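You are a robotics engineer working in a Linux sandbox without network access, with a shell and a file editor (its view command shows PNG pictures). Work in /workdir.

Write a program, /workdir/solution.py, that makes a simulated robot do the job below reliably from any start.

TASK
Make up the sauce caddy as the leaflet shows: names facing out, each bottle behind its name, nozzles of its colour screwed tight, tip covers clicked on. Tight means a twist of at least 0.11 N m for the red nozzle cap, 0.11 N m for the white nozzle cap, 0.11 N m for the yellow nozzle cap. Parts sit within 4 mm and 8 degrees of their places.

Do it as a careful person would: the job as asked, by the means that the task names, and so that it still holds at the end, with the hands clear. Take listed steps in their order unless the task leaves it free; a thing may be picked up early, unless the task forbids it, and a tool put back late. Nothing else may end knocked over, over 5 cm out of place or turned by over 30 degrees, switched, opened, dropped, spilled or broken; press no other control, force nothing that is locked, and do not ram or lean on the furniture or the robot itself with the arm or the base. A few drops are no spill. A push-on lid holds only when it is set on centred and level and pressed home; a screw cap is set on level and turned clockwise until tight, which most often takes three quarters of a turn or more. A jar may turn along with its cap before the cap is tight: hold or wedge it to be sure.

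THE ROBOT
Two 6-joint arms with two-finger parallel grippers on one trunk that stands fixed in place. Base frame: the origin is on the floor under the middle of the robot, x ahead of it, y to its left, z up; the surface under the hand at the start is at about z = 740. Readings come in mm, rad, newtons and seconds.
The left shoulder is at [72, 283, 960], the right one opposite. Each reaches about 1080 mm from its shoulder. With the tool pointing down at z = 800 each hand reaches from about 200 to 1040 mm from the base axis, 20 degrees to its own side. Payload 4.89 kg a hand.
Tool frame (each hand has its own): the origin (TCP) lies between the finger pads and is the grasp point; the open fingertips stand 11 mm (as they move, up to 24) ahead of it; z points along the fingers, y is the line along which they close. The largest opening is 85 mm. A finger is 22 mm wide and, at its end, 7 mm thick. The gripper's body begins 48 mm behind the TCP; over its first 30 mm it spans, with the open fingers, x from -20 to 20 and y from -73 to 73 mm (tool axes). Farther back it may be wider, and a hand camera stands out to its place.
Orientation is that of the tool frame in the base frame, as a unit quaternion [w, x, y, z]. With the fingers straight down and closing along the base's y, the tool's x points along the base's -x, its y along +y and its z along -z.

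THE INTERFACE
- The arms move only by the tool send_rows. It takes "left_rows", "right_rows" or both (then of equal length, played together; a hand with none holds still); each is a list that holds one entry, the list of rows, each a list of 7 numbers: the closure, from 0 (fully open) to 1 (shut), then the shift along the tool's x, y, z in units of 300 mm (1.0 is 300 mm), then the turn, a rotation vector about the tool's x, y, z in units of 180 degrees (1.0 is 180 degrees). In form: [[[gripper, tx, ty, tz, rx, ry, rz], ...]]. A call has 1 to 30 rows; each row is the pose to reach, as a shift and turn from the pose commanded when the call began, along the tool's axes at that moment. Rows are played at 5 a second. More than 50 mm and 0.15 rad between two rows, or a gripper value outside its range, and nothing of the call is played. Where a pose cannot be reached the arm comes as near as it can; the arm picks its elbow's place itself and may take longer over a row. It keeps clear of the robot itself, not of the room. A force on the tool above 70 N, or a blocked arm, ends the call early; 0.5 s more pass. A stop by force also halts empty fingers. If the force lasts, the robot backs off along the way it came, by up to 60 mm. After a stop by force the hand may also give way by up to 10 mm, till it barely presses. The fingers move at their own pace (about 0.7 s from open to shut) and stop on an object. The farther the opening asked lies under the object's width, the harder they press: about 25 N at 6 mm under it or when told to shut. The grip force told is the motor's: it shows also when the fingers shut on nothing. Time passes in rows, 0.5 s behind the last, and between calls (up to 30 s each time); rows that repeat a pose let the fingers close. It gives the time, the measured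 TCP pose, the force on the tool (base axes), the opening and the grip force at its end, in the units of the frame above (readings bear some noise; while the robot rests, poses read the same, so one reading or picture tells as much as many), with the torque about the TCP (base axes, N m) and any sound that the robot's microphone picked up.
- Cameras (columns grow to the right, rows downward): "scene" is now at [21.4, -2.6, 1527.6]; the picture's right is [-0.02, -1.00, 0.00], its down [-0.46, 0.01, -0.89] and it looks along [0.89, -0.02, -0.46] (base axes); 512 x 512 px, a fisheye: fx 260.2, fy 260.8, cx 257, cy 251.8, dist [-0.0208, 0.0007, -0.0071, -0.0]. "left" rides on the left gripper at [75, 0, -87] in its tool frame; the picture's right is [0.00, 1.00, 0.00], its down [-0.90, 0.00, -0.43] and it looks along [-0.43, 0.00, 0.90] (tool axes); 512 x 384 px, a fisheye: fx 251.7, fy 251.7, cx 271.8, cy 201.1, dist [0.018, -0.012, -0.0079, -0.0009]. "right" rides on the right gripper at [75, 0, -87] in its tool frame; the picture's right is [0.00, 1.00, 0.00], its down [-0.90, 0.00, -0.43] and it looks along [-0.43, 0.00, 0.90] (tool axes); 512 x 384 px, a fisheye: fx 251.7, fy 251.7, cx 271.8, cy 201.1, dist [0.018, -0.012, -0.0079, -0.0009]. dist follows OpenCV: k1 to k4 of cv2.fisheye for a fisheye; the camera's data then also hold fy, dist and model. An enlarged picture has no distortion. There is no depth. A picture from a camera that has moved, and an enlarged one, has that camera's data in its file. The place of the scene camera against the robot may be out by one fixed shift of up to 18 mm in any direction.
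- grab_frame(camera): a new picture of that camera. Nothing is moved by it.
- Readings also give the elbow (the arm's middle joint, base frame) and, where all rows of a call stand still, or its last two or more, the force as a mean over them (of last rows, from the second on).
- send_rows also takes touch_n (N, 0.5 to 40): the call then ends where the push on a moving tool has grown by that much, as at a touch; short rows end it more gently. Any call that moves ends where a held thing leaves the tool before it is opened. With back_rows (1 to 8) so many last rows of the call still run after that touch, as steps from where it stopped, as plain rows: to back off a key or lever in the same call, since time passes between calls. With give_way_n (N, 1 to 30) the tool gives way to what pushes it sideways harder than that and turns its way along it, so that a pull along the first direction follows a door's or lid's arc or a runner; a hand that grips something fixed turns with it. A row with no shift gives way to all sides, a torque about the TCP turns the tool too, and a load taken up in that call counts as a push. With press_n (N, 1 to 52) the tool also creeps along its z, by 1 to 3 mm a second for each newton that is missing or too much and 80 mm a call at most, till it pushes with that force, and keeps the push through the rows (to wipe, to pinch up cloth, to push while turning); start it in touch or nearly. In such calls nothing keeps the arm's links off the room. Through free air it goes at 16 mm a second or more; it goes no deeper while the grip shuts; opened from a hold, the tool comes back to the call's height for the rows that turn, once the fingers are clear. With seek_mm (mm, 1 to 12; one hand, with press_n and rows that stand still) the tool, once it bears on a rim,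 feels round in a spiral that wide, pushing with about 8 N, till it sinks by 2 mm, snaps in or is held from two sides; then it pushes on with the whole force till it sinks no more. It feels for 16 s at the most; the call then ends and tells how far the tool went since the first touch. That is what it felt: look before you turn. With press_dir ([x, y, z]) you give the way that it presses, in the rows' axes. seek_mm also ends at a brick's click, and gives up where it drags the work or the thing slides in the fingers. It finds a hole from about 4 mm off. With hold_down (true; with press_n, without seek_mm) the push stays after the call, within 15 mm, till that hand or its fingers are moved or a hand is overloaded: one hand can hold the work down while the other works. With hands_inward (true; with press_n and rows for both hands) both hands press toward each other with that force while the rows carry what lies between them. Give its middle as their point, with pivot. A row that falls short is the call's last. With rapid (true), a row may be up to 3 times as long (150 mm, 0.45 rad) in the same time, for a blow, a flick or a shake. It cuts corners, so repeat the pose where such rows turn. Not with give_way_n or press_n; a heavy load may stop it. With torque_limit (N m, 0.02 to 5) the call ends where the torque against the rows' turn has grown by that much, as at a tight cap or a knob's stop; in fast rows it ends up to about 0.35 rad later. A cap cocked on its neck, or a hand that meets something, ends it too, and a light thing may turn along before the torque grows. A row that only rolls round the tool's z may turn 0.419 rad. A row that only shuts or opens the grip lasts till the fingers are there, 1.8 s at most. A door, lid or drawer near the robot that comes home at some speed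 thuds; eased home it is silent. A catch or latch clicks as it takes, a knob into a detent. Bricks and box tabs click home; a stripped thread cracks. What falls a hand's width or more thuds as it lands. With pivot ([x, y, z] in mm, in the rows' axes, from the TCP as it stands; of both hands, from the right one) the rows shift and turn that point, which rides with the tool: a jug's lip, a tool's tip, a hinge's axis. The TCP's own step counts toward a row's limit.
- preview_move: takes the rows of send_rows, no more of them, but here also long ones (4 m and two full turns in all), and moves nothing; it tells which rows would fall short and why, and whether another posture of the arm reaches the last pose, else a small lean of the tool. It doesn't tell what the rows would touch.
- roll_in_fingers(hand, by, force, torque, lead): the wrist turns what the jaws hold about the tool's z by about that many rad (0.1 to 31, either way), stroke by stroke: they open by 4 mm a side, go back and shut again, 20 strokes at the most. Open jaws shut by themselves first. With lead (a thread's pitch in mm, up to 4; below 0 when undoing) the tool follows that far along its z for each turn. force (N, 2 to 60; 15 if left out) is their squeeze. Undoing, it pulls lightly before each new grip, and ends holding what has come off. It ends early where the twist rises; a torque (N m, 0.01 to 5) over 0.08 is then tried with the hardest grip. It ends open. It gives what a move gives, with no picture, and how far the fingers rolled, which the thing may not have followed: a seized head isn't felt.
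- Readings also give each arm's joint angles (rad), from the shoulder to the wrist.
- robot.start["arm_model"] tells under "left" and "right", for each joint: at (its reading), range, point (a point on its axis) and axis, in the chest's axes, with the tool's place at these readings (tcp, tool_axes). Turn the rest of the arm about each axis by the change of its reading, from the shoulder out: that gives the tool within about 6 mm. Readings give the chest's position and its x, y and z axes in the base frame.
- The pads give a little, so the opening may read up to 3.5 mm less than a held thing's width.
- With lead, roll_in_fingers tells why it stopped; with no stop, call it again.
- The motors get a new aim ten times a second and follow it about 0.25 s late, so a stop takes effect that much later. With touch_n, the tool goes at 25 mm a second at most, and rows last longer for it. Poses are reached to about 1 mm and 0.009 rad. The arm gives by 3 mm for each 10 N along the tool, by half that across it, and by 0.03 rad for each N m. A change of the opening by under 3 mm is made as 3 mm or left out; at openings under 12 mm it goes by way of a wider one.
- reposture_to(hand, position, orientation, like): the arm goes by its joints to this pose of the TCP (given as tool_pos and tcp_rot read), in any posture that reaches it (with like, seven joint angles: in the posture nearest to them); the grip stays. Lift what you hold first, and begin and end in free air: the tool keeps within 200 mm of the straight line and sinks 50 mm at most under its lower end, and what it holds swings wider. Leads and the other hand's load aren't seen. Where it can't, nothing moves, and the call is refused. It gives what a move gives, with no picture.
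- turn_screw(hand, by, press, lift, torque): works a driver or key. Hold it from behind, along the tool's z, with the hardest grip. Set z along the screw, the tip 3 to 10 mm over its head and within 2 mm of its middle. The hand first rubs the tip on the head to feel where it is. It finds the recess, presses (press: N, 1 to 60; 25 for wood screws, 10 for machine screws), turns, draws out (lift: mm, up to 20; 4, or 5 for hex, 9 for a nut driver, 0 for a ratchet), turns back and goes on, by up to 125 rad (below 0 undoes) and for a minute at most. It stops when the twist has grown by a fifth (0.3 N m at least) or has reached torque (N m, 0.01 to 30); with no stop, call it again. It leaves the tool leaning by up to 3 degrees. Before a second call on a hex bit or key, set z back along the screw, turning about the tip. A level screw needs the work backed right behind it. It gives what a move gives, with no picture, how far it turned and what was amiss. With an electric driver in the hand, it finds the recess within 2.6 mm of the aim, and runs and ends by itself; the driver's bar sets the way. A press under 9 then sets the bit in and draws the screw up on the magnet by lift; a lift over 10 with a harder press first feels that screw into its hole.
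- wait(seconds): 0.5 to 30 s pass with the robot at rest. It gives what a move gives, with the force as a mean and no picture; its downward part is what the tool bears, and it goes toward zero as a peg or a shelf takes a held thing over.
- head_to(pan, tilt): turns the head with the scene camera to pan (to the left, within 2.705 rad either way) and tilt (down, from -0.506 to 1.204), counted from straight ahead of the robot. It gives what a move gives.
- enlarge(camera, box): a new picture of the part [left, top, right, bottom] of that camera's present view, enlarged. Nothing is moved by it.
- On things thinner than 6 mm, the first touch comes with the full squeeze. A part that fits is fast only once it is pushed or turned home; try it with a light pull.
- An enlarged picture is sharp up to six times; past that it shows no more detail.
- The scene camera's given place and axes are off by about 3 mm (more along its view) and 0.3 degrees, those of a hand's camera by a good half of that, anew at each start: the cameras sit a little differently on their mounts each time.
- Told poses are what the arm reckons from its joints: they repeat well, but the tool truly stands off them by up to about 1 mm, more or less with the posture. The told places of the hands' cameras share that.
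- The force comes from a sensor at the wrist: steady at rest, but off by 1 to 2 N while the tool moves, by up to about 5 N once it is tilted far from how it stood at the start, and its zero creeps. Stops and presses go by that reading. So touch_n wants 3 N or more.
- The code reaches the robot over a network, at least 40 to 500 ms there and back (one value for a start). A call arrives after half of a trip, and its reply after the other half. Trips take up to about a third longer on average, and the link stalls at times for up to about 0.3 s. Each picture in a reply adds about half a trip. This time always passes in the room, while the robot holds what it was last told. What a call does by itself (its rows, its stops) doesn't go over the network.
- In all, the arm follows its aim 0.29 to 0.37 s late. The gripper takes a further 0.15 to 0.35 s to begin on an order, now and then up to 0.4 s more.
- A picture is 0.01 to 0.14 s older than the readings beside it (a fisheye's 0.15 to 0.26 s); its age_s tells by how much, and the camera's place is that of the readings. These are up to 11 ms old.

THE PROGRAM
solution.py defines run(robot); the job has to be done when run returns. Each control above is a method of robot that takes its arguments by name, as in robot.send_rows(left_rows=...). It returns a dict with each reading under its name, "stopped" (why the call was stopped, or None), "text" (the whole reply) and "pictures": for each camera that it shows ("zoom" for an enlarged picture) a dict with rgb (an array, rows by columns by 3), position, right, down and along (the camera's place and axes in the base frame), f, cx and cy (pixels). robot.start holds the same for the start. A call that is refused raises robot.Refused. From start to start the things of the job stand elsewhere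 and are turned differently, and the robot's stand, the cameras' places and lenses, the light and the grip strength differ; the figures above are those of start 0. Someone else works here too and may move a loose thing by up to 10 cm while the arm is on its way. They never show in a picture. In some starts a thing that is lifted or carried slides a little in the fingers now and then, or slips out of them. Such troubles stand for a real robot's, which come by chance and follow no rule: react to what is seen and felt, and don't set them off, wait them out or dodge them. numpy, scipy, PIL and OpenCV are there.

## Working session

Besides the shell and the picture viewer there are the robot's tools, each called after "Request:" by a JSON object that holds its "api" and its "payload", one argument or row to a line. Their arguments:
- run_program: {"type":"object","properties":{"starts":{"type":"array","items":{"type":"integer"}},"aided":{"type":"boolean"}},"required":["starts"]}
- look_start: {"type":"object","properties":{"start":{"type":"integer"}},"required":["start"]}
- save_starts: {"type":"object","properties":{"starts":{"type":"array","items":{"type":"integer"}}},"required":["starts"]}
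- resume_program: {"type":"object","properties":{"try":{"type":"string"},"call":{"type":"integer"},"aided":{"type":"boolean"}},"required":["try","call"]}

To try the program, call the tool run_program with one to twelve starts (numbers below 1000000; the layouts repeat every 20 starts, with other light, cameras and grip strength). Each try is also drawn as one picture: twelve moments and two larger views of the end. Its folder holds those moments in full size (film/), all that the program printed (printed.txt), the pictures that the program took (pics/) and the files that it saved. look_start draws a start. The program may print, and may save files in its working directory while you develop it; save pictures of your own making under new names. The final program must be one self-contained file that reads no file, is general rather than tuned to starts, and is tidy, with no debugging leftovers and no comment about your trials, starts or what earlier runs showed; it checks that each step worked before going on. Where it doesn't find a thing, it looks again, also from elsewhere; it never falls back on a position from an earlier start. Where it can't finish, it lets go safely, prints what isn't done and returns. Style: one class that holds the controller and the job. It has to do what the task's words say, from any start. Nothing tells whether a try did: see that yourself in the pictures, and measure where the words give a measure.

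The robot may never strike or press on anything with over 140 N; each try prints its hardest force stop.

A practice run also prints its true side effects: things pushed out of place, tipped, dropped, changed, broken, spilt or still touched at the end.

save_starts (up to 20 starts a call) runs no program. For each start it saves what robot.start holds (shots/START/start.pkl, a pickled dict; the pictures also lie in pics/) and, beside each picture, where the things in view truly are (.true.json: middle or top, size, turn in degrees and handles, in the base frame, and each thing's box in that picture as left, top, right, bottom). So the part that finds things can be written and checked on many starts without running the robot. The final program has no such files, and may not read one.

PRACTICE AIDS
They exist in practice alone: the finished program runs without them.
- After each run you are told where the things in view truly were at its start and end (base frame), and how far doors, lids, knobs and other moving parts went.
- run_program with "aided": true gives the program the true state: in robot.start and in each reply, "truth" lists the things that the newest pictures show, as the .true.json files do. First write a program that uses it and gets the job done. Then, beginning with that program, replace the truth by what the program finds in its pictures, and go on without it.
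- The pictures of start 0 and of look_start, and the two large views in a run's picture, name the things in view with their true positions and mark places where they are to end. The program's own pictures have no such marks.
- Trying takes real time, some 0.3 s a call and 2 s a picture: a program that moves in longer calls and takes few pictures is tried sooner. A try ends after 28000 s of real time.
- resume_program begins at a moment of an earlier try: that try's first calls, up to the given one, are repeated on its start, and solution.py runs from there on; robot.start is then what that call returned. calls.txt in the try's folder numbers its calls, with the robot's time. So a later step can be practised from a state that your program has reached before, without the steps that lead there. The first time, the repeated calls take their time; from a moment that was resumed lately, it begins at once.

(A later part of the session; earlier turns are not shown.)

```bash
cd /workdir; sed -n 1,380p src/f_job.py
```

```text
# ------------------------------------------------------------------ the job

# How a part is held: its width, the opening to come in with, the height of the straight way up from it, the holds
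# that serve to mount it, and further ones for setting it upright. A hold is the tool's tilt and the place (x, z)
# of the fingertips in the part's frame, and a cost.
Grip = namedtuple("Grip", "width opening lift holds righting")
GRIPS = {
    "strip": Grip(4, 28, 45, [(0, -8, 42, 0), (15, -18, 45, 2), (-15, 0, 45, 2), (30, -18, 47, 4), (-30, 0, 47, 4)],
                  [(0, x, 42, 1) for x in (-85, -50, 50, 85)]),
    "flat strip": Grip(55, 70, 40, [], [(tilt, x, 0.3 + abs(tilt) / 9, abs(tilt) / 8)
                                        for tilt in (0, 12, -12, 24) for x in (-85, -62, -35, 0, 35, 62, 85)]),
    "bottle": Grip(50, 78, 70, [(0, 0, 85, 0), (10, 3, 85, 0.7), (20, 6, 86, 1.2), (30, 9, 87, 2)],
                   [(48, 12, 78, 1), (60, 12, 72, 0.5), (72, 12, 72, 1), (-54, -12, 76, 1.5)]),
    "cap": Grip(41.5, 64, 55, [(0, 0, 2.5, 0), (12, 0, 4.5, 1), (24, 2, 6.5, 2)],
                [(50, 6, 5, 1), (65, 8, 6, 0.5), (80, 9, 7, 0.5), (-65, -8, 6, 1), (-80, -9, 7, 1)]),
    "cover": Grip(14, 34, 35, [(0, 0, 2.5, 0), (15, 0, 5, 1), (30, 1, 7.5, 2), (45, -2, 1.7, 0.3), (60, 0.3, 3.3, 0),
                               (75, 2.9, 8.8, 0.2), (90, 5.8, 9.5, 0.5), (-75, -2.9, 8.8, 1), (-90, -5.8, 9.5, 1)], [])}
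# How a lying part is slid about: the opening, how far the fingertips are over its middle, and whether they pinch it.
SHUNTS = {"strip": [(14, 3, False)], "bottle": [(64, -10, True), (28, 21, False)],
          "cap": [(62, -12, True)], "cover": [(30, -2, True), (6, 7, False)]}
Grasp = namedtuple("Grasp", "cost hand hold tool")
Load = namedtuple("Load", "name grip hold pose width")

MOUNT = pose_at((75, 0, -87), 0, -25.5) @ pose_at(yaw=90)
PARKED = {"left": tool_at((450, 650, 1120)), "right": tool_at((450, -650, 1120))}
PARTS = [f"{colour} {kind}" for kind in ("bottle", "cap", "cover") for colour in COLOURS]
SLOT = pose_at((0, -42.5, LEDGE_HEIGHT))
CAP_SEAT, COVER_SEAT, HOLD_WAY = 128.5, 37.0, 70.0
SNUG_NM, TIGHT_NM, THREAD = 0.2, 0.28, 720.0
X, Y = np.eye(3)[:2]


def other_hand(hand):
    return HANDS[1 - HANDS.index(hand)]


def grip_of(name, pose):
    return GRIPS["flat strip" if is_flat(name, pose) else kind_of(name)]


def frame_of(name, pose):
    """The frame in which holds are given: the part's own; for the strip a level one under its middle or its top edge."""
    if name != "strip":
        return pose
    level = pose_at(yaw=heading_of(pose[:3, 0]), pitch=-np.degrees(np.arcsin(pose[2, 0])))
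    if not is_flat(name, pose):
        return shifted(level, apply(pose, 48 * UP) - apply(level, 48 * UP))
    frame = shifted(level, centre_of(name, pose))
    return frame @ pose_at(bottom_of(name, inv(frame) @ pose) * UP)


def pinched(name, pose):
    """How a part at that pose in the tool frame sits once the pads have squared and centred it."""
    if name == "strip" and abs(pose[1, 1]) > 0.7:
        squared = swung(pose, 1, pose[1, 1] * Y)
    else:
        axis = 0 if name == "strip" else 2
        squared = swung(pose, axis, pose[:3, axis] * (1, 0, 1))
    return shifted(squared, centre_of(name, pose) * (1, 0, 1) - centre_of(name, squared))


class Trouble(Exception):
    """A step did not work. The things named have to be found anew before it is tried again."""

    def __init__(self, why, *lost):
        super().__init__(why)
        self.lost = lost


class CaddyMaker:
    def __init__(self, robot):
        self.robot, self.state = robot, robot.start
        self.closures = dict.fromkeys(HANDS, 0.0)
        self.mounts = dict.fromkeys(HANDS, MOUNT)
        self.loads = dict.fromkeys(HANDS)
        self.poses = {}
        self.mounted = set()
        self.holes = {}
        self.dropped = set()
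        self.strip_ran = Y
        self.seen_at = []

    # -------------------------------------------------------------- moving

    def tool(self, hand):
        w, *xyz = self.state[hand + "_tcp_rot"]
        tool = pose_at(self.state[hand + "_tool_pos"])
        tool[:3, :3] = Rotation.from_quat([*xyz, w]).as_matrix()
        return tool

    def width(self, hand):
        return self.state[hand + "_grip_width"]

    def force(self, hand):
        return np.array(self.state[hand + "_contact_force"])

    def heard(self, sound):
        return sound in str(self.state.get("heard"))

    def send(self, hand, steps, **options):
        """Play one call of steps (shift and turn in the tool's axes); tells why it stopped, if it did."""
        rows = [[self.closures[hand], *(step[:3] / 300).tolist(), *(step[3:] / np.pi).tolist()] for step in steps]
        self.state = self.robot.send_rows(**{hand + "_rows": [rows]}, **options)
        note_reply(self, hand, options)  #D
        load = self.loads[hand]
        gone = "left the tool" in str(self.state["stopped"])
        if load and load.width > 1.5 and (gone or abs(self.width(hand) - load.width) > 1.5):
            self.loads[hand] = load._replace(width=0 if gone else self.width(hand))
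            raise Trouble(f"the {load.name} slipped", load.name)
        return self.state["stopped"]

    def follow(self, hand, way, pace=40):
        """Go through the stances in free air: gently with a load, and with an upright bottle ready to stop at a touch."""
        load = self.loads[hand]
        guard = {"touch_n": 4} if load and kind_of(load.name) == "bottle" and np.ptp(np.array(way)[:, 4]) < 35 else {}
        for tools in paced(way, 22 if load else pace):
            back, force = inv(self.tool(hand)), self.force(hand)
            if self.send(hand, [step_of(back @ tool) for tool in tools], **guard):
                met = load and norm(self.force(hand) - force) > 2
                raise Trouble(f"the {hand} arm was stopped on its way", *[load.name] if met else [])
            if norm(self.tool(hand)[:3, 3] - tools[-1][:3, 3]) > 8:
                raise Trouble(f"the {hand} arm fell short")

    def straight(self, hand, goal, pace=25.0, **options):
        step = step_of(inv(self.tool(hand)) @ goal)
        shares = eased(max(norm(step[:3]) / pace, norm(step[3:]) / 0.1))
        return self.send(hand, np.outer(np.r_[shares, 1], step), **options)

    def settle(self, hand, goal, pace=25.0):
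        """Go straight to a pose nearby and trim away what the arm misses it by."""
        for _ in range(3):
            miss = step_of(inv(self.tool(hand)) @ goal)
            if norm(miss[:3]) < 0.25 and norm(miss[3:]) < 0.002:
                return
            if self.straight(hand, goal, pace) or norm(self.tool(hand)[:3, 3] - goal[:3, 3]) > 4:
                raise Trouble(f"the {hand} hand did not get to its place")

    def touch(self, hand, by, force, pace=4.0):
        """Shift the tool till it pushes with the force; tells whether it did."""
        return bool(self.straight(hand, shifted(self.tool(hand), by), max(pace, norm(by) / 25), touch_n=force))

    def rise(self, hand, height):
        if self.straight(hand, shifted(self.tool(hand), height * UP), 15.0):
            raise Trouble(f"the {hand} hand was stopped going up")

    def set_opening(self, hand, opening):
        self.closures[hand] = float(1 - opening / 85)
        self.send(hand, np.zeros((2, 6)))

    def balls(self, hand, tools, opening, load=None):
        """Strain of the arm, and all that moves with it, at each of the tool poses."""
        riding = hand_balls(opening)
        if load:
            riding = np.vstack([riding, load_balls(shape_of(load.name), load.pose)])
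        strain, arm = posture(hand, tools)
        return strain, np.concatenate([carried(tools, riding), arm], 1)

    def room(self, hand, tools, opening, load=None, but=(), others=None):
        """Strain, gap to the things (and to other balls) and height over the worktop at each of the tool poses."""
        strain, balls = self.balls(hand, tools, opening, load)
        gaps = [gap_to(balls, shape_of(name), pose) for name, pose in self.poses.items() if name not in but]
        gaps.append(np.minimum(FAR, 800 - (np.abs(balls[..., 1]) + balls[..., 3]).max(1)))
        if others is not None:
            gaps.append(gap_between(balls, others))
        return strain, np.min(gaps, 0), (balls[..., 2] - balls[..., 3]).min(1) - TABLE

    def costs(self, hand, tools, opening, away, but=()):
        """How awkward it is to reach each of the tool poses and to go straight away from it by the given shift."""
        ways = np.stack([tools] * 4)
        ways[..., :3, 3] += np.array([0, 0.15, 0.45, 1])[:, None, None] * away
        strain, gaps, heights = self.room(hand, ways.reshape(-1, 4, 4), opening, but=but)
        costs = np.where((gaps > 0) & (heights > 0), strain + 4 * np.maximum(0, 1 - gaps / 15) ** 2, np.inf)
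        return costs.reshape(4, -1).max(0)

    def travel(self, hand, goal, alone=True):
        """Go to the pose: an empty hand high over the things, a load no higher than it has to be.

        Alone, the other hand is parked first.
        """
        other = other_hand(hand)
        if alone:
            self.park(other)
        start, end = stance_of(hand, self.tool(hand)), stance_of(hand, goal)
        others = self.balls(other, self.tool(other)[None], self.width(other), self.loads[other])[1][0]
        load, opening = self.loads[hand], self.width(hand)
        if effort_of(end - start, 40) < 2:
            strain, gaps, _ = self.room(hand, tools_of(np.linspace(start, end, 7)), opening, load, others=others)
            if gaps.min() > min(10, gaps[0], gaps[-1]) - 1:
                return self.follow(hand, [start, end])
        for turning in turnings(start, end):
            grid, first, last = stances_round(start, end, turning)
            strain, gaps, heights = (np.reshape(values, grid.shape[:3])
                                     for values in self.room(hand, tools_of(grid), opening, load, others=others))
            tolls = 1 + strain / 2 + 30 * (np.maximum(0, 1 - gaps / 28) ** 2 + np.maximum(0, 1 - heights / 28) ** 2)
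            tolls += heights / 25 if load else 6 * np.maximum(0, 1 - heights / 160)
            gaps = np.minimum(gaps, heights)
            tolls[gaps < min(10, gaps[first], gaps[last]) - 1] = np.inf
            tolls[first] = 1
            way = cheapest_way(grid, tolls, first, last)
            if way is not None:
                return self.follow(hand, way)
        raise Trouble(f"the {hand} arm has no free way")

    def park(self, hand):
        if norm(self.tool(hand)[:3, 3] - PARKED[hand][:3, 3]) > 20:
            load = self.loads[hand]
            tilt = tilt_of(self.tool(hand)) if load and kind_of(load.name) == "bottle" else 0
            self.travel(hand, tool_at(PARKED[hand][:3, 3], 0, tilt), alone=False)

    # -------------------------------------------------------------- looking

    def zoom(self, hand, point, radius):
        """An enlarged picture of the hand's camera that shows the ball of that radius round the point."""
        lens, local = self.robot.start["pictures"][hand], apply(inv(self.tool(hand) @ MOUNT), point)
        aside = norm(local[:2]) + 1e-9
        centre = np.array([lens["cx"], lens["cy"]]) + lens["f"] * np.arctan2(aside, local[2]) * local[:2] / aside
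        size = np.array(lens["rgb"].shape[1::-1])
        half = np.clip(lens["f"] * np.arctan(radius / norm(local)), 42, size[1] / 2)
        centre = np.clip(centre, half, size - half)
        return self.robot.enlarge(camera=hand, box=np.r_[centre - half, centre + half].tolist())["pictures"]["zoom"]

    def look(self, hand, point, radius):
        picture = self.zoom(hand, point, radius)
        tool = camera_of(picture) @ inv(MOUNT)
        tool[:3, 3] = self.tool(hand)[:3, 3]
        note_view(self, hand, tool @ self.mounts[hand])  #D
        return make_view(picture, tool @ self.mounts[hand])

    def calibrate(self, hand):
        self.set_opening(hand, 85)
        for yaw in (0, 40, -40):
            self.travel(hand, PARKED[hand] @ pose_at(yaw=yaw), alone=False)
            mount, match = calibrate(self.zoom(hand, self.tool(hand)[:3, 3], 59), MOUNT)
            note("calibrated", hand, mount[:3, 3], match)  #D
            if match > 0.7:
                self.mounts[hand] = mount
                return

    def overview(self):
        """The whole worktop from the head, with the arms out of the way."""
        for hand in HANDS:
            self.park(hand)
        self.state = self.robot.head_to(pan=0.0, tilt=0.82)
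        lens = self.robot.start["pictures"]["scene"]
        boxes = [[lens["cx"] + left, lens["cy"] - 85, lens["cx"] + left + 179, lens["cy"] + 94] for left in (-177, -2)]
        pictures = [self.robot.enlarge(camera="scene", box=box)["pictures"]["zoom"] for box in boxes]
        return join_views([make_view(picture, camera_of(picture)) for picture in pictures])

    def solids(self, but=()):
        """All that may hide something: the things and the fingers with what they hold."""
        found = [apply(pose, solid) for name, pose in self.poses.items() if name not in but for solid in shape_of(name)["solids"]]
        for hand, load in self.loads.items():
            found += [apply(self.tool(hand), solid) for solid in finger_solids(self.width(hand))]
            if load and load.name not in but:
                found += [apply(self.tool(hand) @ load.pose, solid) for solid in shape_of(load.name)["solids"]]
        return found

    def view_from_above(self, point, distance, radius, slant=0, but=(), sides=()):
        """Bring a hand's camera over the point, with a free line of sight and if possible to one of the sides, and look."""
        choices = []
        for hand in HANDS:
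            load = self.loads[hand]
            tilts = [tilt_of(self.tool(hand))] if load else (-12, 0, 12, 24, 36)
            stances = list(itertools.product(range(-120, 121, 20), tilts))
            tools = np.array([tool_at(point, yaw, tilt) @ pose_at((-20, 0, -distance)) for yaw, tilt in stances])
            strain, gaps, heights = self.room(hand, tools, self.width(hand), load)
            eyes = (tools @ MOUNT)[:, None, :3, 3]
            sight = point + (eyes - point) * np.linspace(0.05, 0.7, 14)[:, None]
            sight = np.dstack([sight, np.zeros(sight.shape[:2])])
            clear = np.min([gap_to(sight, shape_of(name), pose) for name, pose in self.poses.items() if name not in but]
                           + [np.full(len(tools), 40)], 0)
            costs = strain + np.abs(np.array(stances)[:, 1] - slant) / 40 + 2 * np.clip(1 - clear / 15, 0, 1)
            if len(sides):
                costs += np.maximum(0, 3 - ((eyes[:, 0] - point) @ np.transpose(sides)).max(1) / 45)
            costs += 3 * bool(load) + norm(tools[:, :3, 3] - self.tool(hand)[:3, 3], axis=1) / 1500
            choices += [(cost, hand, tool) for cost, tool, free in zip(costs, tools, (gaps > 20) & (heights > 50)) if free]
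        cost, hand, tool = min(choices, key=lambda choice: choice[0], default=(np.inf, None, None))
        if np.isinf(cost):
            return None
        if not self.loads[hand] and self.width(hand) < 80:
            self.set_opening(hand, 85)
        self.travel(hand, tool)
        return self.look(hand, point, radius)

    def fit(self, views, name, pose, search=0.0, spread=3.0):
        """Refit the pose of a thing that is at rest; gives it with the share of matching edges."""
        shape, shifts = shape_of(name), [spread * X, spread * Y, 0.3 * UP]
        turns = [] if " " in name and lean_of(pose) < 45 else [spread * UP * (3 if " " in name else 0.5)]
        if name == "strip" and name in self.dropped:
            shifts[2], turns = spread * UP, turns + [2 * spread * pose[:3, 0], 0.7 * spread * np.cross(pose[:3, 0], UP)]
        elif turns and name in self.dropped and kind_of(name) != "cover":
            shifts[2], turns = spread / 3 * UP, turns + [spread * pose[:3, 1]]
        freedoms = freedoms_of(pose, shifts, turns, centre_of(name, pose))
        blockers = self.solids(but=self.beside(name) if name in self.dropped else [name, "rest"])
        fits = [refine(views, shape, pose, freedoms, blockers, reaches=(4, 3, 2.5, 2.5))]
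        fits += [refine(views, shape, align(view, shape, pose, freedoms, search, blockers)[0], freedoms, blockers) for view in views]
        pose, match = max(fits, key=lambda fit: fit[1])
        return settled(name, pose), match

    def remember(self, name, pose):
        """Note a thing's pose, and with it the poses of what belongs to it."""
        if name == "caddy":
            for part in self.mounted:
                self.poses[part] = pose @ inv(self.poses[name]) @ self.poses[part]
        if name == "strip" and name not in self.mounted | self.dropped:
            self.poses["rest"] = shifted(pose, -STRIP_ON_REST * UP)
        if name == "strip":
            self.strip_ran = pose[:3, 0]
        self.poses[name] = pose
        self.seen_at.append(pose[:2, 3])

    def seat_of(self, name):
        colour, _, kind = name.rpartition(" ")
        base, place = {"strip": ("caddy", SLOT),
                       "bottle": ("caddy", pose_at((self.holes.get(colour, 0), 0, HOLE_FLOOR))),
                       "cap": (f"{colour} bottle", pose_at((0, 0, CAP_SEAT))),
                       "cover": (f"{colour} cap", pose_at((0, 0, COVER_SEAT)))}[kind]
        return self.poses[base] @ place

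    def beside(self, name):
        """The thing, and what it may lie on: these do not hide it."""
        if name not in self.dropped:
            return [name, "rest"] if name == "strip" else [name]
        return [name] if name == "strip" else [name, "rest", "caddy"]

    def detect(self, view, name, region=on_worktop):
        dropped = name in self.dropped
        return detect(view, name, self.solids(self.beside(name)), region, dropped, self.poses.get("caddy") if dropped else None)

    def lies_of(self, view, name, pose):
        """The poses in which a thing may be that was detected at this one."""
        dropped, pixel = name in self.dropped, project(view, centre_of(name, pose))
        if name == "caddy":
            return [pose, pose @ pose_at(yaw=180)]
        if not dropped and kind_of(name) != "cover":
            return [pose]
        if name == "strip":
            stances = fallen(name, [heading_of(pose[:3, 0])], range(0, 180, 15))
            stances += [shifted(stance, 9 * UP) for stance in stances[5:8]]
        else:
            stances = [np.eye(4)] + fallen(name, yaw_of(pose) + np.arange(0, 360, 30 if kind_of(name) == "cover" else 180))
        return [placed(view, pixel, shape_of(name), stance, self.poses.get("caddy") if dropped else None) for stance in stances]

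    def inspect(self, name, guess):
        """Look for a thing round a pose with a hand's camera, twice if in doubt, and measure it; tells whether it is there."""
        kind, point, but = kind_of(name), centre_of(name, guess), self.beside(name)
        sides = {"caddy": [-guess[:3, 1], guess[:3, 1]], "strip": [-guess[:3, 1]]}.get(kind, ())
        distance, radius, slant = {"caddy": (190, 190, 20), "strip": (170, 170, 30), "bottle": (170, 130, 5)}.get(kind, (110, 75, 0))
        board = kind == "strip" and name in self.dropped
        if board:
            distance, slant, sides = 185, 5, [np.cross(guess[:3, 0], UP)]
        views, options, match = [], [], 0.0
        while len(views) < 2 and (board or not views or 0 < match < 0.8):
            view = self.view_from_above(point, distance, radius, slant, but, sides)
            if view is None:
                break
            views.append(view)
            pose, score = self.detect(view, name, lambda spots: norm((spots - point)[..., :2], axis=-1) < radius)
            if score > 0.35:
                options += self.lies_of(view, name, pose)
                point = centre_of(name, pose)
            fits = [self.fit(views, name, option, search=8) for option in options if len(views) > board]
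            pose, match = max(fits, key=lambda fit: fit[1], default=(None, 0.0))
            note_pose(self, "inspect", name, pose, score, np.sort([f[1] for f in fits])[::-1][:4])  #D
            aside = np.cross(view["camera"][:3, 3] - point, UP)
            sides = [-sides[0]] if board else np.outer((1, -1), aside / norm(aside))
        if match < 0.6:
            return False
        if board:
            pose = self.face_of(views, pose)
        elif kind == "strip":
            self.read_names(views[0], pose)
        self.remember(name, pose)
        return True

    def on_its_seat(self, name):
        """Whether a part that was lost over its place has fallen onto it."""
        seat = shifted(self.seat_of(name), 6 * (kind_of(name) == "cap") * UP)
        view = self.view_from_above(centre_of(name, seat), 130, 25 + middle_of(shape_of(name))[2], 20)
```

```bash
cd /workdir; sed -n 381,731p src/f_job.py
```

```text
        pose, match = self.fit([view], name, seat, search=3, spread=1.0) if view else (seat, 0)
        note_pose(self, "on seat", name, pose, match)  #D
        if match > 0.75:
            self.remember(name, pose)
        return match > 0.75

    def face_of(self, views, pose):
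        """The true pose of a strip that was fitted as a plain board: it still runs the way it did, and its labels may show."""
        middle = pose_at(middle_of(STRIP))
        poses = [pose @ middle @ pose_at(yaw=yaw, pitch=pitch) @ inv(middle) for yaw in (0, 180) for pitch in (0, 180)]
        poses = [each for each in poses if each[:3, 0] @ self.strip_ran > 0]
        view = max(views, key=lambda view: abs(apply(inv(pose), view["camera"][:3, 3])[1]))
        facing, averted = sorted(poses, key=lambda each: apply(inv(each), view["camera"][:3, 3])[1])
        labels = silhouette(view, [apply(facing, label) for label in LABELS["solids"]])
        return facing if np.mean((tints(view)["red"] | tints(view)["yellow"])[labels]) > 0.15 else averted

    def read_names(self, view, pose):
        """Which hole of the caddy belongs to which colour: the strip's labels have the sauces' colours."""
        labels = [silhouette(view, [apply(pose, label)]) for label in LABELS["solids"]]
        order = max(itertools.permutations(COLOURS),
                    key=lambda order: sum(tints(view)[colour][label].sum() for colour, label in zip(order, labels)))
        self.holes = {colour: (k - 1) * HOLE_PITCH for k, colour in enumerate(order)}

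    def locate(self, name, overview=None):
        """Find a thing: where it was last seen, from the head, and last by sweeping the worktop with the hands."""
        if self.holder_of(name):
            self.lay_aside(self.holder_of(name))
            if norm((self.poses[name] - self.seat_of(name))[:2, 3]) < 15 and self.on_its_seat(name):
                return
        last = self.poses.get(name)
        if last is not None and self.inspect(name, last):
            return
        if name != "caddy":
            self.poses.pop(name, None)
        if name in PARTS:
            self.dropped.add(name)
        around = (last if last is not None else self.poses.get("caddy", pose_at((700, 0, 0))))[:3, 3]
        spots = sorted(lattice((540, 840), (-450, -150, 150, 450), (TABLE,)), key=lambda spot: norm((spot - around)[:2]))
        views = itertools.chain([overview or self.overview()], (self.view_from_above(spot, 260, 290) for spot in spots))
        for view in filter(None, views):
            pose, score = self.detect(view, name)
            note_pose(self, "search", name, pose, score)  #D
            if score > 0.35 and self.inspect(name, pose):
                return
        if name == "strip" and self.holes:
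            self.dropped.add(name)
        raise Trouble(f"the {name} is nowhere to be seen", name)

    def survey(self):
        for hand in HANDS:
            self.follow(hand, [stance_of(hand, self.tool(hand)), stance_of(hand, PARKED[hand])])
        for hand in HANDS:
            self.calibrate(hand)
        view = self.overview()
        for name in ["strip", "leaflet", "caddy"] + PARTS:
            pose, score = self.detect(view, name)
            note_pose(self, "overview", name, pose, score)  #D
            if score > 0.35:
                self.remember(name, pose)
        rough = dict(self.poses)
        for name in sorted(["strip", "caddy"] + PARTS, key=lambda name: -rough.get(name, pose_at((0, -900, 0)))[1, 3]):
            self.locate(name, view)
        if "leaflet" in rough:
            errors = [centre_of(name, self.poses[name]) - centre_of(name, rough[name]) for name in rough if name != "leaflet"]
            self.poses["leaflet"] = shifted(rough["leaflet"], np.median(errors, 0))

    # -------------------------------------------------------------- handling

    def grasps(self, name, pose, lift=None, righting=False):
        """The best way for each hand and hold to have the part at that pose in the fingers."""
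        grip, frame, best = grip_of(name, pose), frame_of(name, pose), {}
        turns = [turn for turn in range(0, 360, 180 if name == "strip" else 10) if abs((frame @ pose_at(yaw=turn))[2, 1]) < 0.1]
        for k, (tilt, x, z, extra) in enumerate(grip.holds + grip.righting * righting):
            hold = tool_at((x, 0, z), 0, tilt) @ pose_at((0, 0, -tip_ahead(grip.width)))
            tools = np.array([frame @ pose_at(yaw=turn) @ hold for turn in turns])
            for hand in HANDS:
                costs = self.costs(hand, tools, grip.opening, (lift or grip.lift) * UP, but=[name]) + extra
                for cost, turn, tool in zip(costs, turns, tools):
                    key = hand, (k, turn if name == "strip" else 0)
                    if cost < best.get(key, [np.inf])[0]:
                        best[key] = Grasp(cost, *key, tool)
        return list(best.values())

    @staticmethod
    def pair(picks, places):
        """The cheapest grasp among the picks that one of the places goes with, and what both cost."""
        pairs = [(pick.cost + place.cost, pick) for pick in picks for place in places if pick[1:3] == place[1:3]]
        return min(pairs, key=lambda pair: pair[0], default=(np.inf, None))

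    def free_spots(self, name, near):
        """Free spots amid the things, spread out, those near the given point first."""
        amid = cv2.convexHull(np.float32(self.seen_at))
        spots = np.array([spot for spot in lattice(range(450, 900, 25), range(-425, 426, 25), (TABLE,))
                          if cv2.pointPolygonTest(amid, tuple(spot[:2]), True) > -15])
        probes = np.c_[spots + 10 * UP, np.full(len(spots), 45)][:, None]
        gaps = np.min([gap_to(probes, shape_of(other), pose) for other, pose in self.poses.items() if other != name], 0)
        chosen = []
        for k in np.argsort(norm((spots - near)[:, :2], axis=1) / 6 + norm(spots[:, :2] - (620, 0), axis=1) / 18 - gaps):
            if gaps[k] > 0 and all(norm(spots[k] - spot) > 70 for spot in chosen):
                chosen.append(spots[k])
        return chosen[:24]

    def halts(self, name, near):
        """Poses in which the part may be let go at free spots, each with the pose in which it then comes to rest."""
        stances = [(np.eye(4), np.eye(4))]
        if kind_of(name) == "cover":
            stances += [(stance, stance) for stance in fallen(name, (90, -90))]
        elif kind_of(name) == "cap":
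            stances += [(grounded(name, pose_at(yaw=yaw, pitch=38)), np.eye(4)) for yaw in (0, 90, 180, 270)]
        elif name == "strip":
            stances = [(stance, stance) for stance in [pose_at(yaw=90)] + fallen(name, (90,))]
        return [(shifted(stance, spot), shifted(rest, spot)) for spot in self.free_spots(name, near) for stance, rest in stances]

    def pick(self, name, grasp):
        hand, pose = grasp.hand, self.poses[name]
        grip, hold, shape = grip_of(name, pose), inv(frame_of(name, pose)) @ grasp.tool, shape_of(name)
        self.set_opening(hand, 85)
        self.travel(hand, shifted(grasp.tool, grip.lift * UP))
        view = self.look(hand, centre_of(name, pose), 18 + norm(middle_of(shape) - np.vstack(shape["solids"]), axis=1).max())
        pose, match = self.fit([view], name, pose, search=6, spread=1.5)
        note_pose(self, "pick", name, pose, match)  #D
        if match < 0.55:
            raise Trouble(f"the {name} is not where it was", name)
        self.remember(name, pose)
        tool = frame_of(name, pose) @ hold
        self.set_opening(hand, grip.opening)
        self.settle(hand, shifted(tool, 12 * UP), 15.0)
        self.touch(hand, -12 * UP, 6)
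        if self.tool(hand)[2, 3] < tool[2, 3] + 2.5:
            self.set_opening(hand, 0)
        if abs(self.width(hand) - grip.width) > min(3.5, grip.width / 2):
            self.set_opening(hand, grip.opening)
            self.rise(hand, grip.lift)
            raise Trouble(f"the fingers missed the {name}", name)
        self.hold(hand, name, grip, grasp.hold, self.poses.pop(name))
        self.rise(hand, 42 if grip is GRIPS["strip"] else 26)

    def hold(self, hand, name, grip, hold, pose):
        self.loads[hand] = Load(name, grip, hold, pinched(name, inv(self.tool(hand)) @ pose), self.width(hand))

    def release(self, hand):
        """Let go of the load where it is, and go up from it."""
        load, self.loads[hand] = self.loads[hand], None
        self.set_opening(hand, load.grip.opening)
        self.rise(hand, load.grip.lift)

    def held_pose(self, hand):
        return self.tool(hand) @ self.loads[hand].pose

    def holder_of(self, name):
        return next((hand for hand, load in self.loads.items() if load and load.name == name), None)

    def tool_for(self, hand, goal):
        """The tool pose that brings the load to the goal; a round part may end up turned about its axis."""
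        if self.loads[hand].name != "strip":
            goal = shifted(swung(self.held_pose(hand), 2, goal[:3, 2]), (goal - self.held_pose(hand))[:3, 3])
        return goal @ inv(self.loads[hand].pose)

    def refit_load(self, hand, view):
        """Measure how the load sits in the fingers now: it may have slid down and swung about the pads."""
        load, tool, pose = self.loads[hand], self.tool(hand), self.held_pose(hand)
        shape, closing = shape_of(load.name), tool[:3, 1]
        ahead = np.cross(closing, UP)
        shifts, turns, slides = [3 * UP, 0.4 * closing, 0.4 * ahead], [1.5 * closing, 0.2 * ahead], (0, -1, -2, -3, -4, 1)
        if load.name == "strip":
            shifts, turns, slides = [2 * ahead, 0.3 * closing], [0.2 * UP], (0, -1.5, 1.5, -3, 3)
        freedoms = freedoms_of(pose, shifts, turns, apply(tool, (0, 0, tip_ahead(self.width(hand)) - 8)))
        blockers = self.solids(but=[load.name, *self.poses])
        fits = [refine([view], shape, pose @ nudge(slid * freedoms[0]), freedoms, blockers) for slid in slides]
        pose, match = max(fits, key=lambda fit: fit[1] + 0.05 * (fit is fits[0]))
        note("in hand", load.name, "moved", (pose - self.held_pose(hand))[:3, 3], lean_of(pose), np.array([f[1] for f in fits]))  #D
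        if match < 0.45:
            raise Trouble(f"the {load.name} is not in the fingers as it should be", load.name)
        self.loads[hand] = load._replace(pose=inv(tool) @ pose)

    def put_down(self, hand):
        """Feel for the worktop with the load, if it is still in the fingers, and let go."""
        name = self.loads[hand].name
        if self.loads[hand].width > 1.5:
            self.touch(hand, (TABLE - 6 - bottom_of(name, self.held_pose(hand))) * UP, 3.5)
        self.poses[name] = grounded(name, self.held_pose(hand), TABLE)
        self.dropped.add(name)
        if name == "strip":
            self.strip_ran = self.poses[name][:3, 0]
        self.release(hand)

    def lay_aside(self, hand):
        """Put down a load that may hang lower than it did: straight down if there is room, else at a free spot."""
        load, tool, held = self.loads[hand], self.tool(hand), self.held_pose(hand)
        down = np.array([shifted(tool, share * (TABLE - bottom_of(load.name, held)) * UP) for share in np.linspace(0, 1, 9)])
        _, gaps, heights = self.room(hand, down, load.grip.opening, load)
        if load.width > 1.5 and (gaps.min() < 6 or heights.min() < -16):
            self.rise(hand, load.grip.lift - 15)
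            self.loads[hand] = load._replace(pose=inv(self.tool(hand)) @ held, width=self.width(hand))
            places = (place for pose, _ in self.halts(load.name, held[:3, 3]) if grip_of(load.name, pose) is load.grip
                      for place in self.grasps(load.name, pose, righting=True) if place[1:3] == (hand, load.hold))
            for place in itertools.islice(places, 1):
                self.travel(hand, shifted(place.tool, (load.grip.lift + 10) * UP))
            self.loads[hand] = self.loads[hand]._replace(pose=load.pose)
        self.put_down(hand)

    def onward(self, name, pose, places):
        """What it costs to bring the part from that pose to one of the places without putting it down."""
        return self.plan_hand_over(pose, places)[0] if is_flat(name, pose) else self.pair(self.grasps(name, pose), places)[0]

    def relay(self, name, picks, places, limit):
        """Move the part to a spot, or set it upright, if picking it up from there is easier; tells whether it did."""
        best = limit, None, None
        for pose, rest in self.halts(name, self.poses[name][:3, 3]):
            stops = self.grasps(name, pose, righting=True)
            first, pick = self.pair(picks, stops)
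            cost = first + 1 + self.onward(name, rest, places) if first < best[0] else np.inf
            if cost < best[0]:
                best = cost, pick, self.pair(stops, [pick])[1]
            if best[0] < min(limit, 12 if name == "strip" else 6):
                break
        _, pick, stop = best
        if pick:
            note("relay", name, best[0], stop.tool[:3, 3], pick.hand, pick.hold, stance_of(pick.hand, pick.tool))  #D
            self.pick(name, pick)
            self.travel(pick.hand, shifted(stop.tool, 26 * UP))
            self.put_down(pick.hand)
            self.locate(name)
        return bool(pick)

    def shunts(self, name):
        """Ways to slide a part over the worktop, pinched anyhow or under the fingertips: cost, hand, opening and stances."""
        pose, kind = self.poses[name], kind_of(name)
        centre, axis = centre_of(name, pose), pose[:3, 0 if kind == "strip" else 2]
        points = [centre + along * axis for along in {"strip": (0, -70, 70), "bottle": (-10, -45, 25)}.get(kind, (0,))]
        yaws = heading_of(axis) + np.arange(0, 360, 180 if kind == "bottle" else 20)
        for opening, rise, pinch in SHUNTS[kind]:
            tools = np.array([tool_at(point + rise * UP, yaw, tilt) @ pose_at((0, 0, -tip_ahead(opening)))
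                              for point in points for yaw in yaws for tilt in (0, 15, 30, 42)])
            for hand in HANDS:
                costs = self.costs(hand, tools, opening, 45 * UP, but=[name]) + np.resize((0, 0.5, 1, 1.5), len(tools))
                if np.isinf(costs.min()):
                    continue
                tool = tools[costs.argmin()]
                load, start = Load(name, None, None, inv(tool) @ pose, 0), stance_of(hand, tool)
                for by, turn in itertools.product(np.vstack([ring(far, 0, 12) for far in (35, 75, 130)]),
                                                  (0, 50, -50, 100, -100, 150, -150) if pinch else (0,)):
                    way = np.linspace(start, start + (*by, turn, 0), 9)
                    strain, gaps, _ = self.room(hand, tools_of(way), opening, load, but=[name])
                    if np.isfinite(strain.max()) and gaps.min() > min(2, gaps[0]) - 1:
                        cost = costs.min() + strain[-1] - gaps[-1] / 5 + norm(way[-1, :2] - (650, 0)) / 50 + abs(turn) / 100
                        yield cost + norm(by) / 100 + 3 * (not pinch), hand, opening, pinch, way

    def shunt(self, name, places):
        """Slide a part that no hold suits as it lies to a spot, and a heading, where one does."""
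        pose = self.poses[name]
        wanted = places + [stop for halt, _ in self.halts(name, pose[:3, 3])[:20] for stop in self.grasps(name, halt, righting=True)]
        options = sorted(self.shunts(name), key=lambda option: option[0])
        if not options:
            raise Trouble(f"no hand can get at the {name}", name)

        def outcome(way):
            first, last = tools_of(way[[0, -1]])
            return last @ inv(first) @ pose

        helpful = (each for each in options[:150] if self.pair(self.grasps(name, outcome(each[-1]), righting=True), wanted)[0] < 12)
        _, hand, opening, pinch, way = next(helpful, options[0])
        note("shunt", name, hand, opening, way[0], way[-1] - way[0])  #D
        tool = tools_of(way[0])[0]
        self.set_opening(hand, opening)
        self.travel(hand, shifted(tool, 45 * UP))
        self.touch(hand, (tool - self.tool(hand))[:3, 3] - (0 if pinch else 8) * UP, 4)
        if pinch:
            self.set_opening(hand, 0)
        way[:, 2] = self.tool(hand)[2, 3] + pinch
        self.poses[name] = outcome(way)
        self.dropped.add(name)
        self.follow(hand, way, pace=8)
        self.set_opening(hand, opening)
        self.rise(hand, 45)
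        self.locate(name)

    def plan_hand_over(self, pose, places):
        """Cost, how to pinch the flat strip, where to hold it up on end, and the place for the other hand's hold."""
        seat, best = self.seat_of("strip"), (np.inf, None, None, None)
        spots = lattice((600, 700, 800), (-120, 0, 120), (970, 1030, 1090))
        for pick in sorted(self.grasps("strip", pose, righting=True), key=lambda pick: pick.cost):
            load = Load("strip", GRIPS["flat strip"], pick.hold, inv(pick.tool) @ pose, STRIP_HEIGHT)
            tilt = tilt_of(pick.tool) - tilt_of(frame_of("strip", pose) @ tool_at((0, 0, 0), pick.hold[1])) + 90
            givers = tools_of(np.array([(*spot, yaw, tilt) for spot in spots for yaw in range(-90, 91, 15)], float))
            for place in places:
                relative = load.pose @ inv(seat) @ place.tool
                if (place.hand == pick.hand or pick.cost + place.cost > best[0]
                        or gap_between(carried(relative[None], hand_balls(40)), hand_balls(70))[0] < 8):
                    continue
                strain, *spare = self.room(pick.hand, givers, STRIP_HEIGHT, load, but=["strip"])
                reach, *more = self.room(place.hand, givers @ relative, 40, but=["strip"])
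                costs = np.where(np.min(spare + more, 0) > 25, pick.cost + place.cost + strain + reach, np.inf)
                giver = givers[costs.argmin()][None]
                giving, taking = self.balls(pick.hand, giver, 70)[1], self.balls(place.hand, giver @ relative, 40)[1]
                if costs.min() < best[0] and gap_between(taking, giving[0])[0] > 8:
                    best = costs.min(), pick, giver[0], place
        return best

    def hand_over_strip(self, pick, meeting, place):
        """Pinch the flat strip across its width, hold it up on end, and take it by its faces with the other hand."""
        giver, taker = pick.hand, place.hand
        note("hand over", giver, pick.hold, stance_of(giver, pick.tool), stance_of(giver, meeting), place.hold)  #D
        self.pick("strip", pick)
        self.travel(giver, shifted(pick.tool, 90 * UP))
        self.travel(giver, meeting)
        tool = self.held_pose(giver) @ inv(self.seat_of("strip")) @ place.tool
        self.set_opening(taker, 40)
        self.travel(taker, tool @ pose_at((0, 0, -50)), alone=False)
        note_close(self, giver)  #D
        self.settle(taker, tool @ pose_at((0, 0, -25)), 10.0)
        met = self.touch(taker, 25 * tool[:3, 2], 4)
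        pose, load, self.loads[giver] = self.held_pose(giver), self.loads[giver], None
        if not met:
            self.set_opening(taker, 0)
        if abs(self.width(taker) - GRIPS["strip"].width) < 2:
            self.hold(taker, "strip", GRIPS["strip"], place.hold, pose)
            self.set_opening(giver, 75)
            self.straight(giver, self.tool(giver) @ pose_at((0, 0, -50)))
        else:
            self.loads[giver] = load
            self.set_opening(taker, 40)
            self.straight(taker, tool @ pose_at((0, 0, -50)))
            raise Trouble("the other hand missed the strip", "strip")

    def fetch(self, name, places):
        """Have the part in the fingers in a way that one of the places goes with, regrasping it if need be."""
        if not places:
            raise Trouble(f"no hand reaches the place of the {name}", "caddy")
        for _ in range(7):
            hand = self.holder_of(name)
            suits = [place for place in places if hand and place[1:3] == (hand, self.loads[hand].hold)]
            if suits:
                return min(suits, key=lambda place: place.cost)
            if hand:
                self.locate(name)
            if is_flat(name, self.poses[name]):
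                cost, *plan = self.plan_hand_over(self.poses[name], places)
                if cost < np.inf:
                    self.hand_over_strip(*plan)
                    continue
            picks = self.grasps(name, self.poses[name], righting=True)
            cost, pick = (np.inf, None) if is_flat(name, self.poses[name]) else self.pair(picks, places)
            note("fetch", name, cost, pick and (pick.hand, pick.hold, stance_of(pick.hand, pick.tool)))  #D
            if cost > (9 if name == "strip" else 5) and self.relay(name, picks, places, cost):
                continue
            if pick:
                self.pick(name, pick)
            else:
                self.shunt(name, places)
        raise Trouble(f"the {name} could not be taken in a way that suits its place")
```

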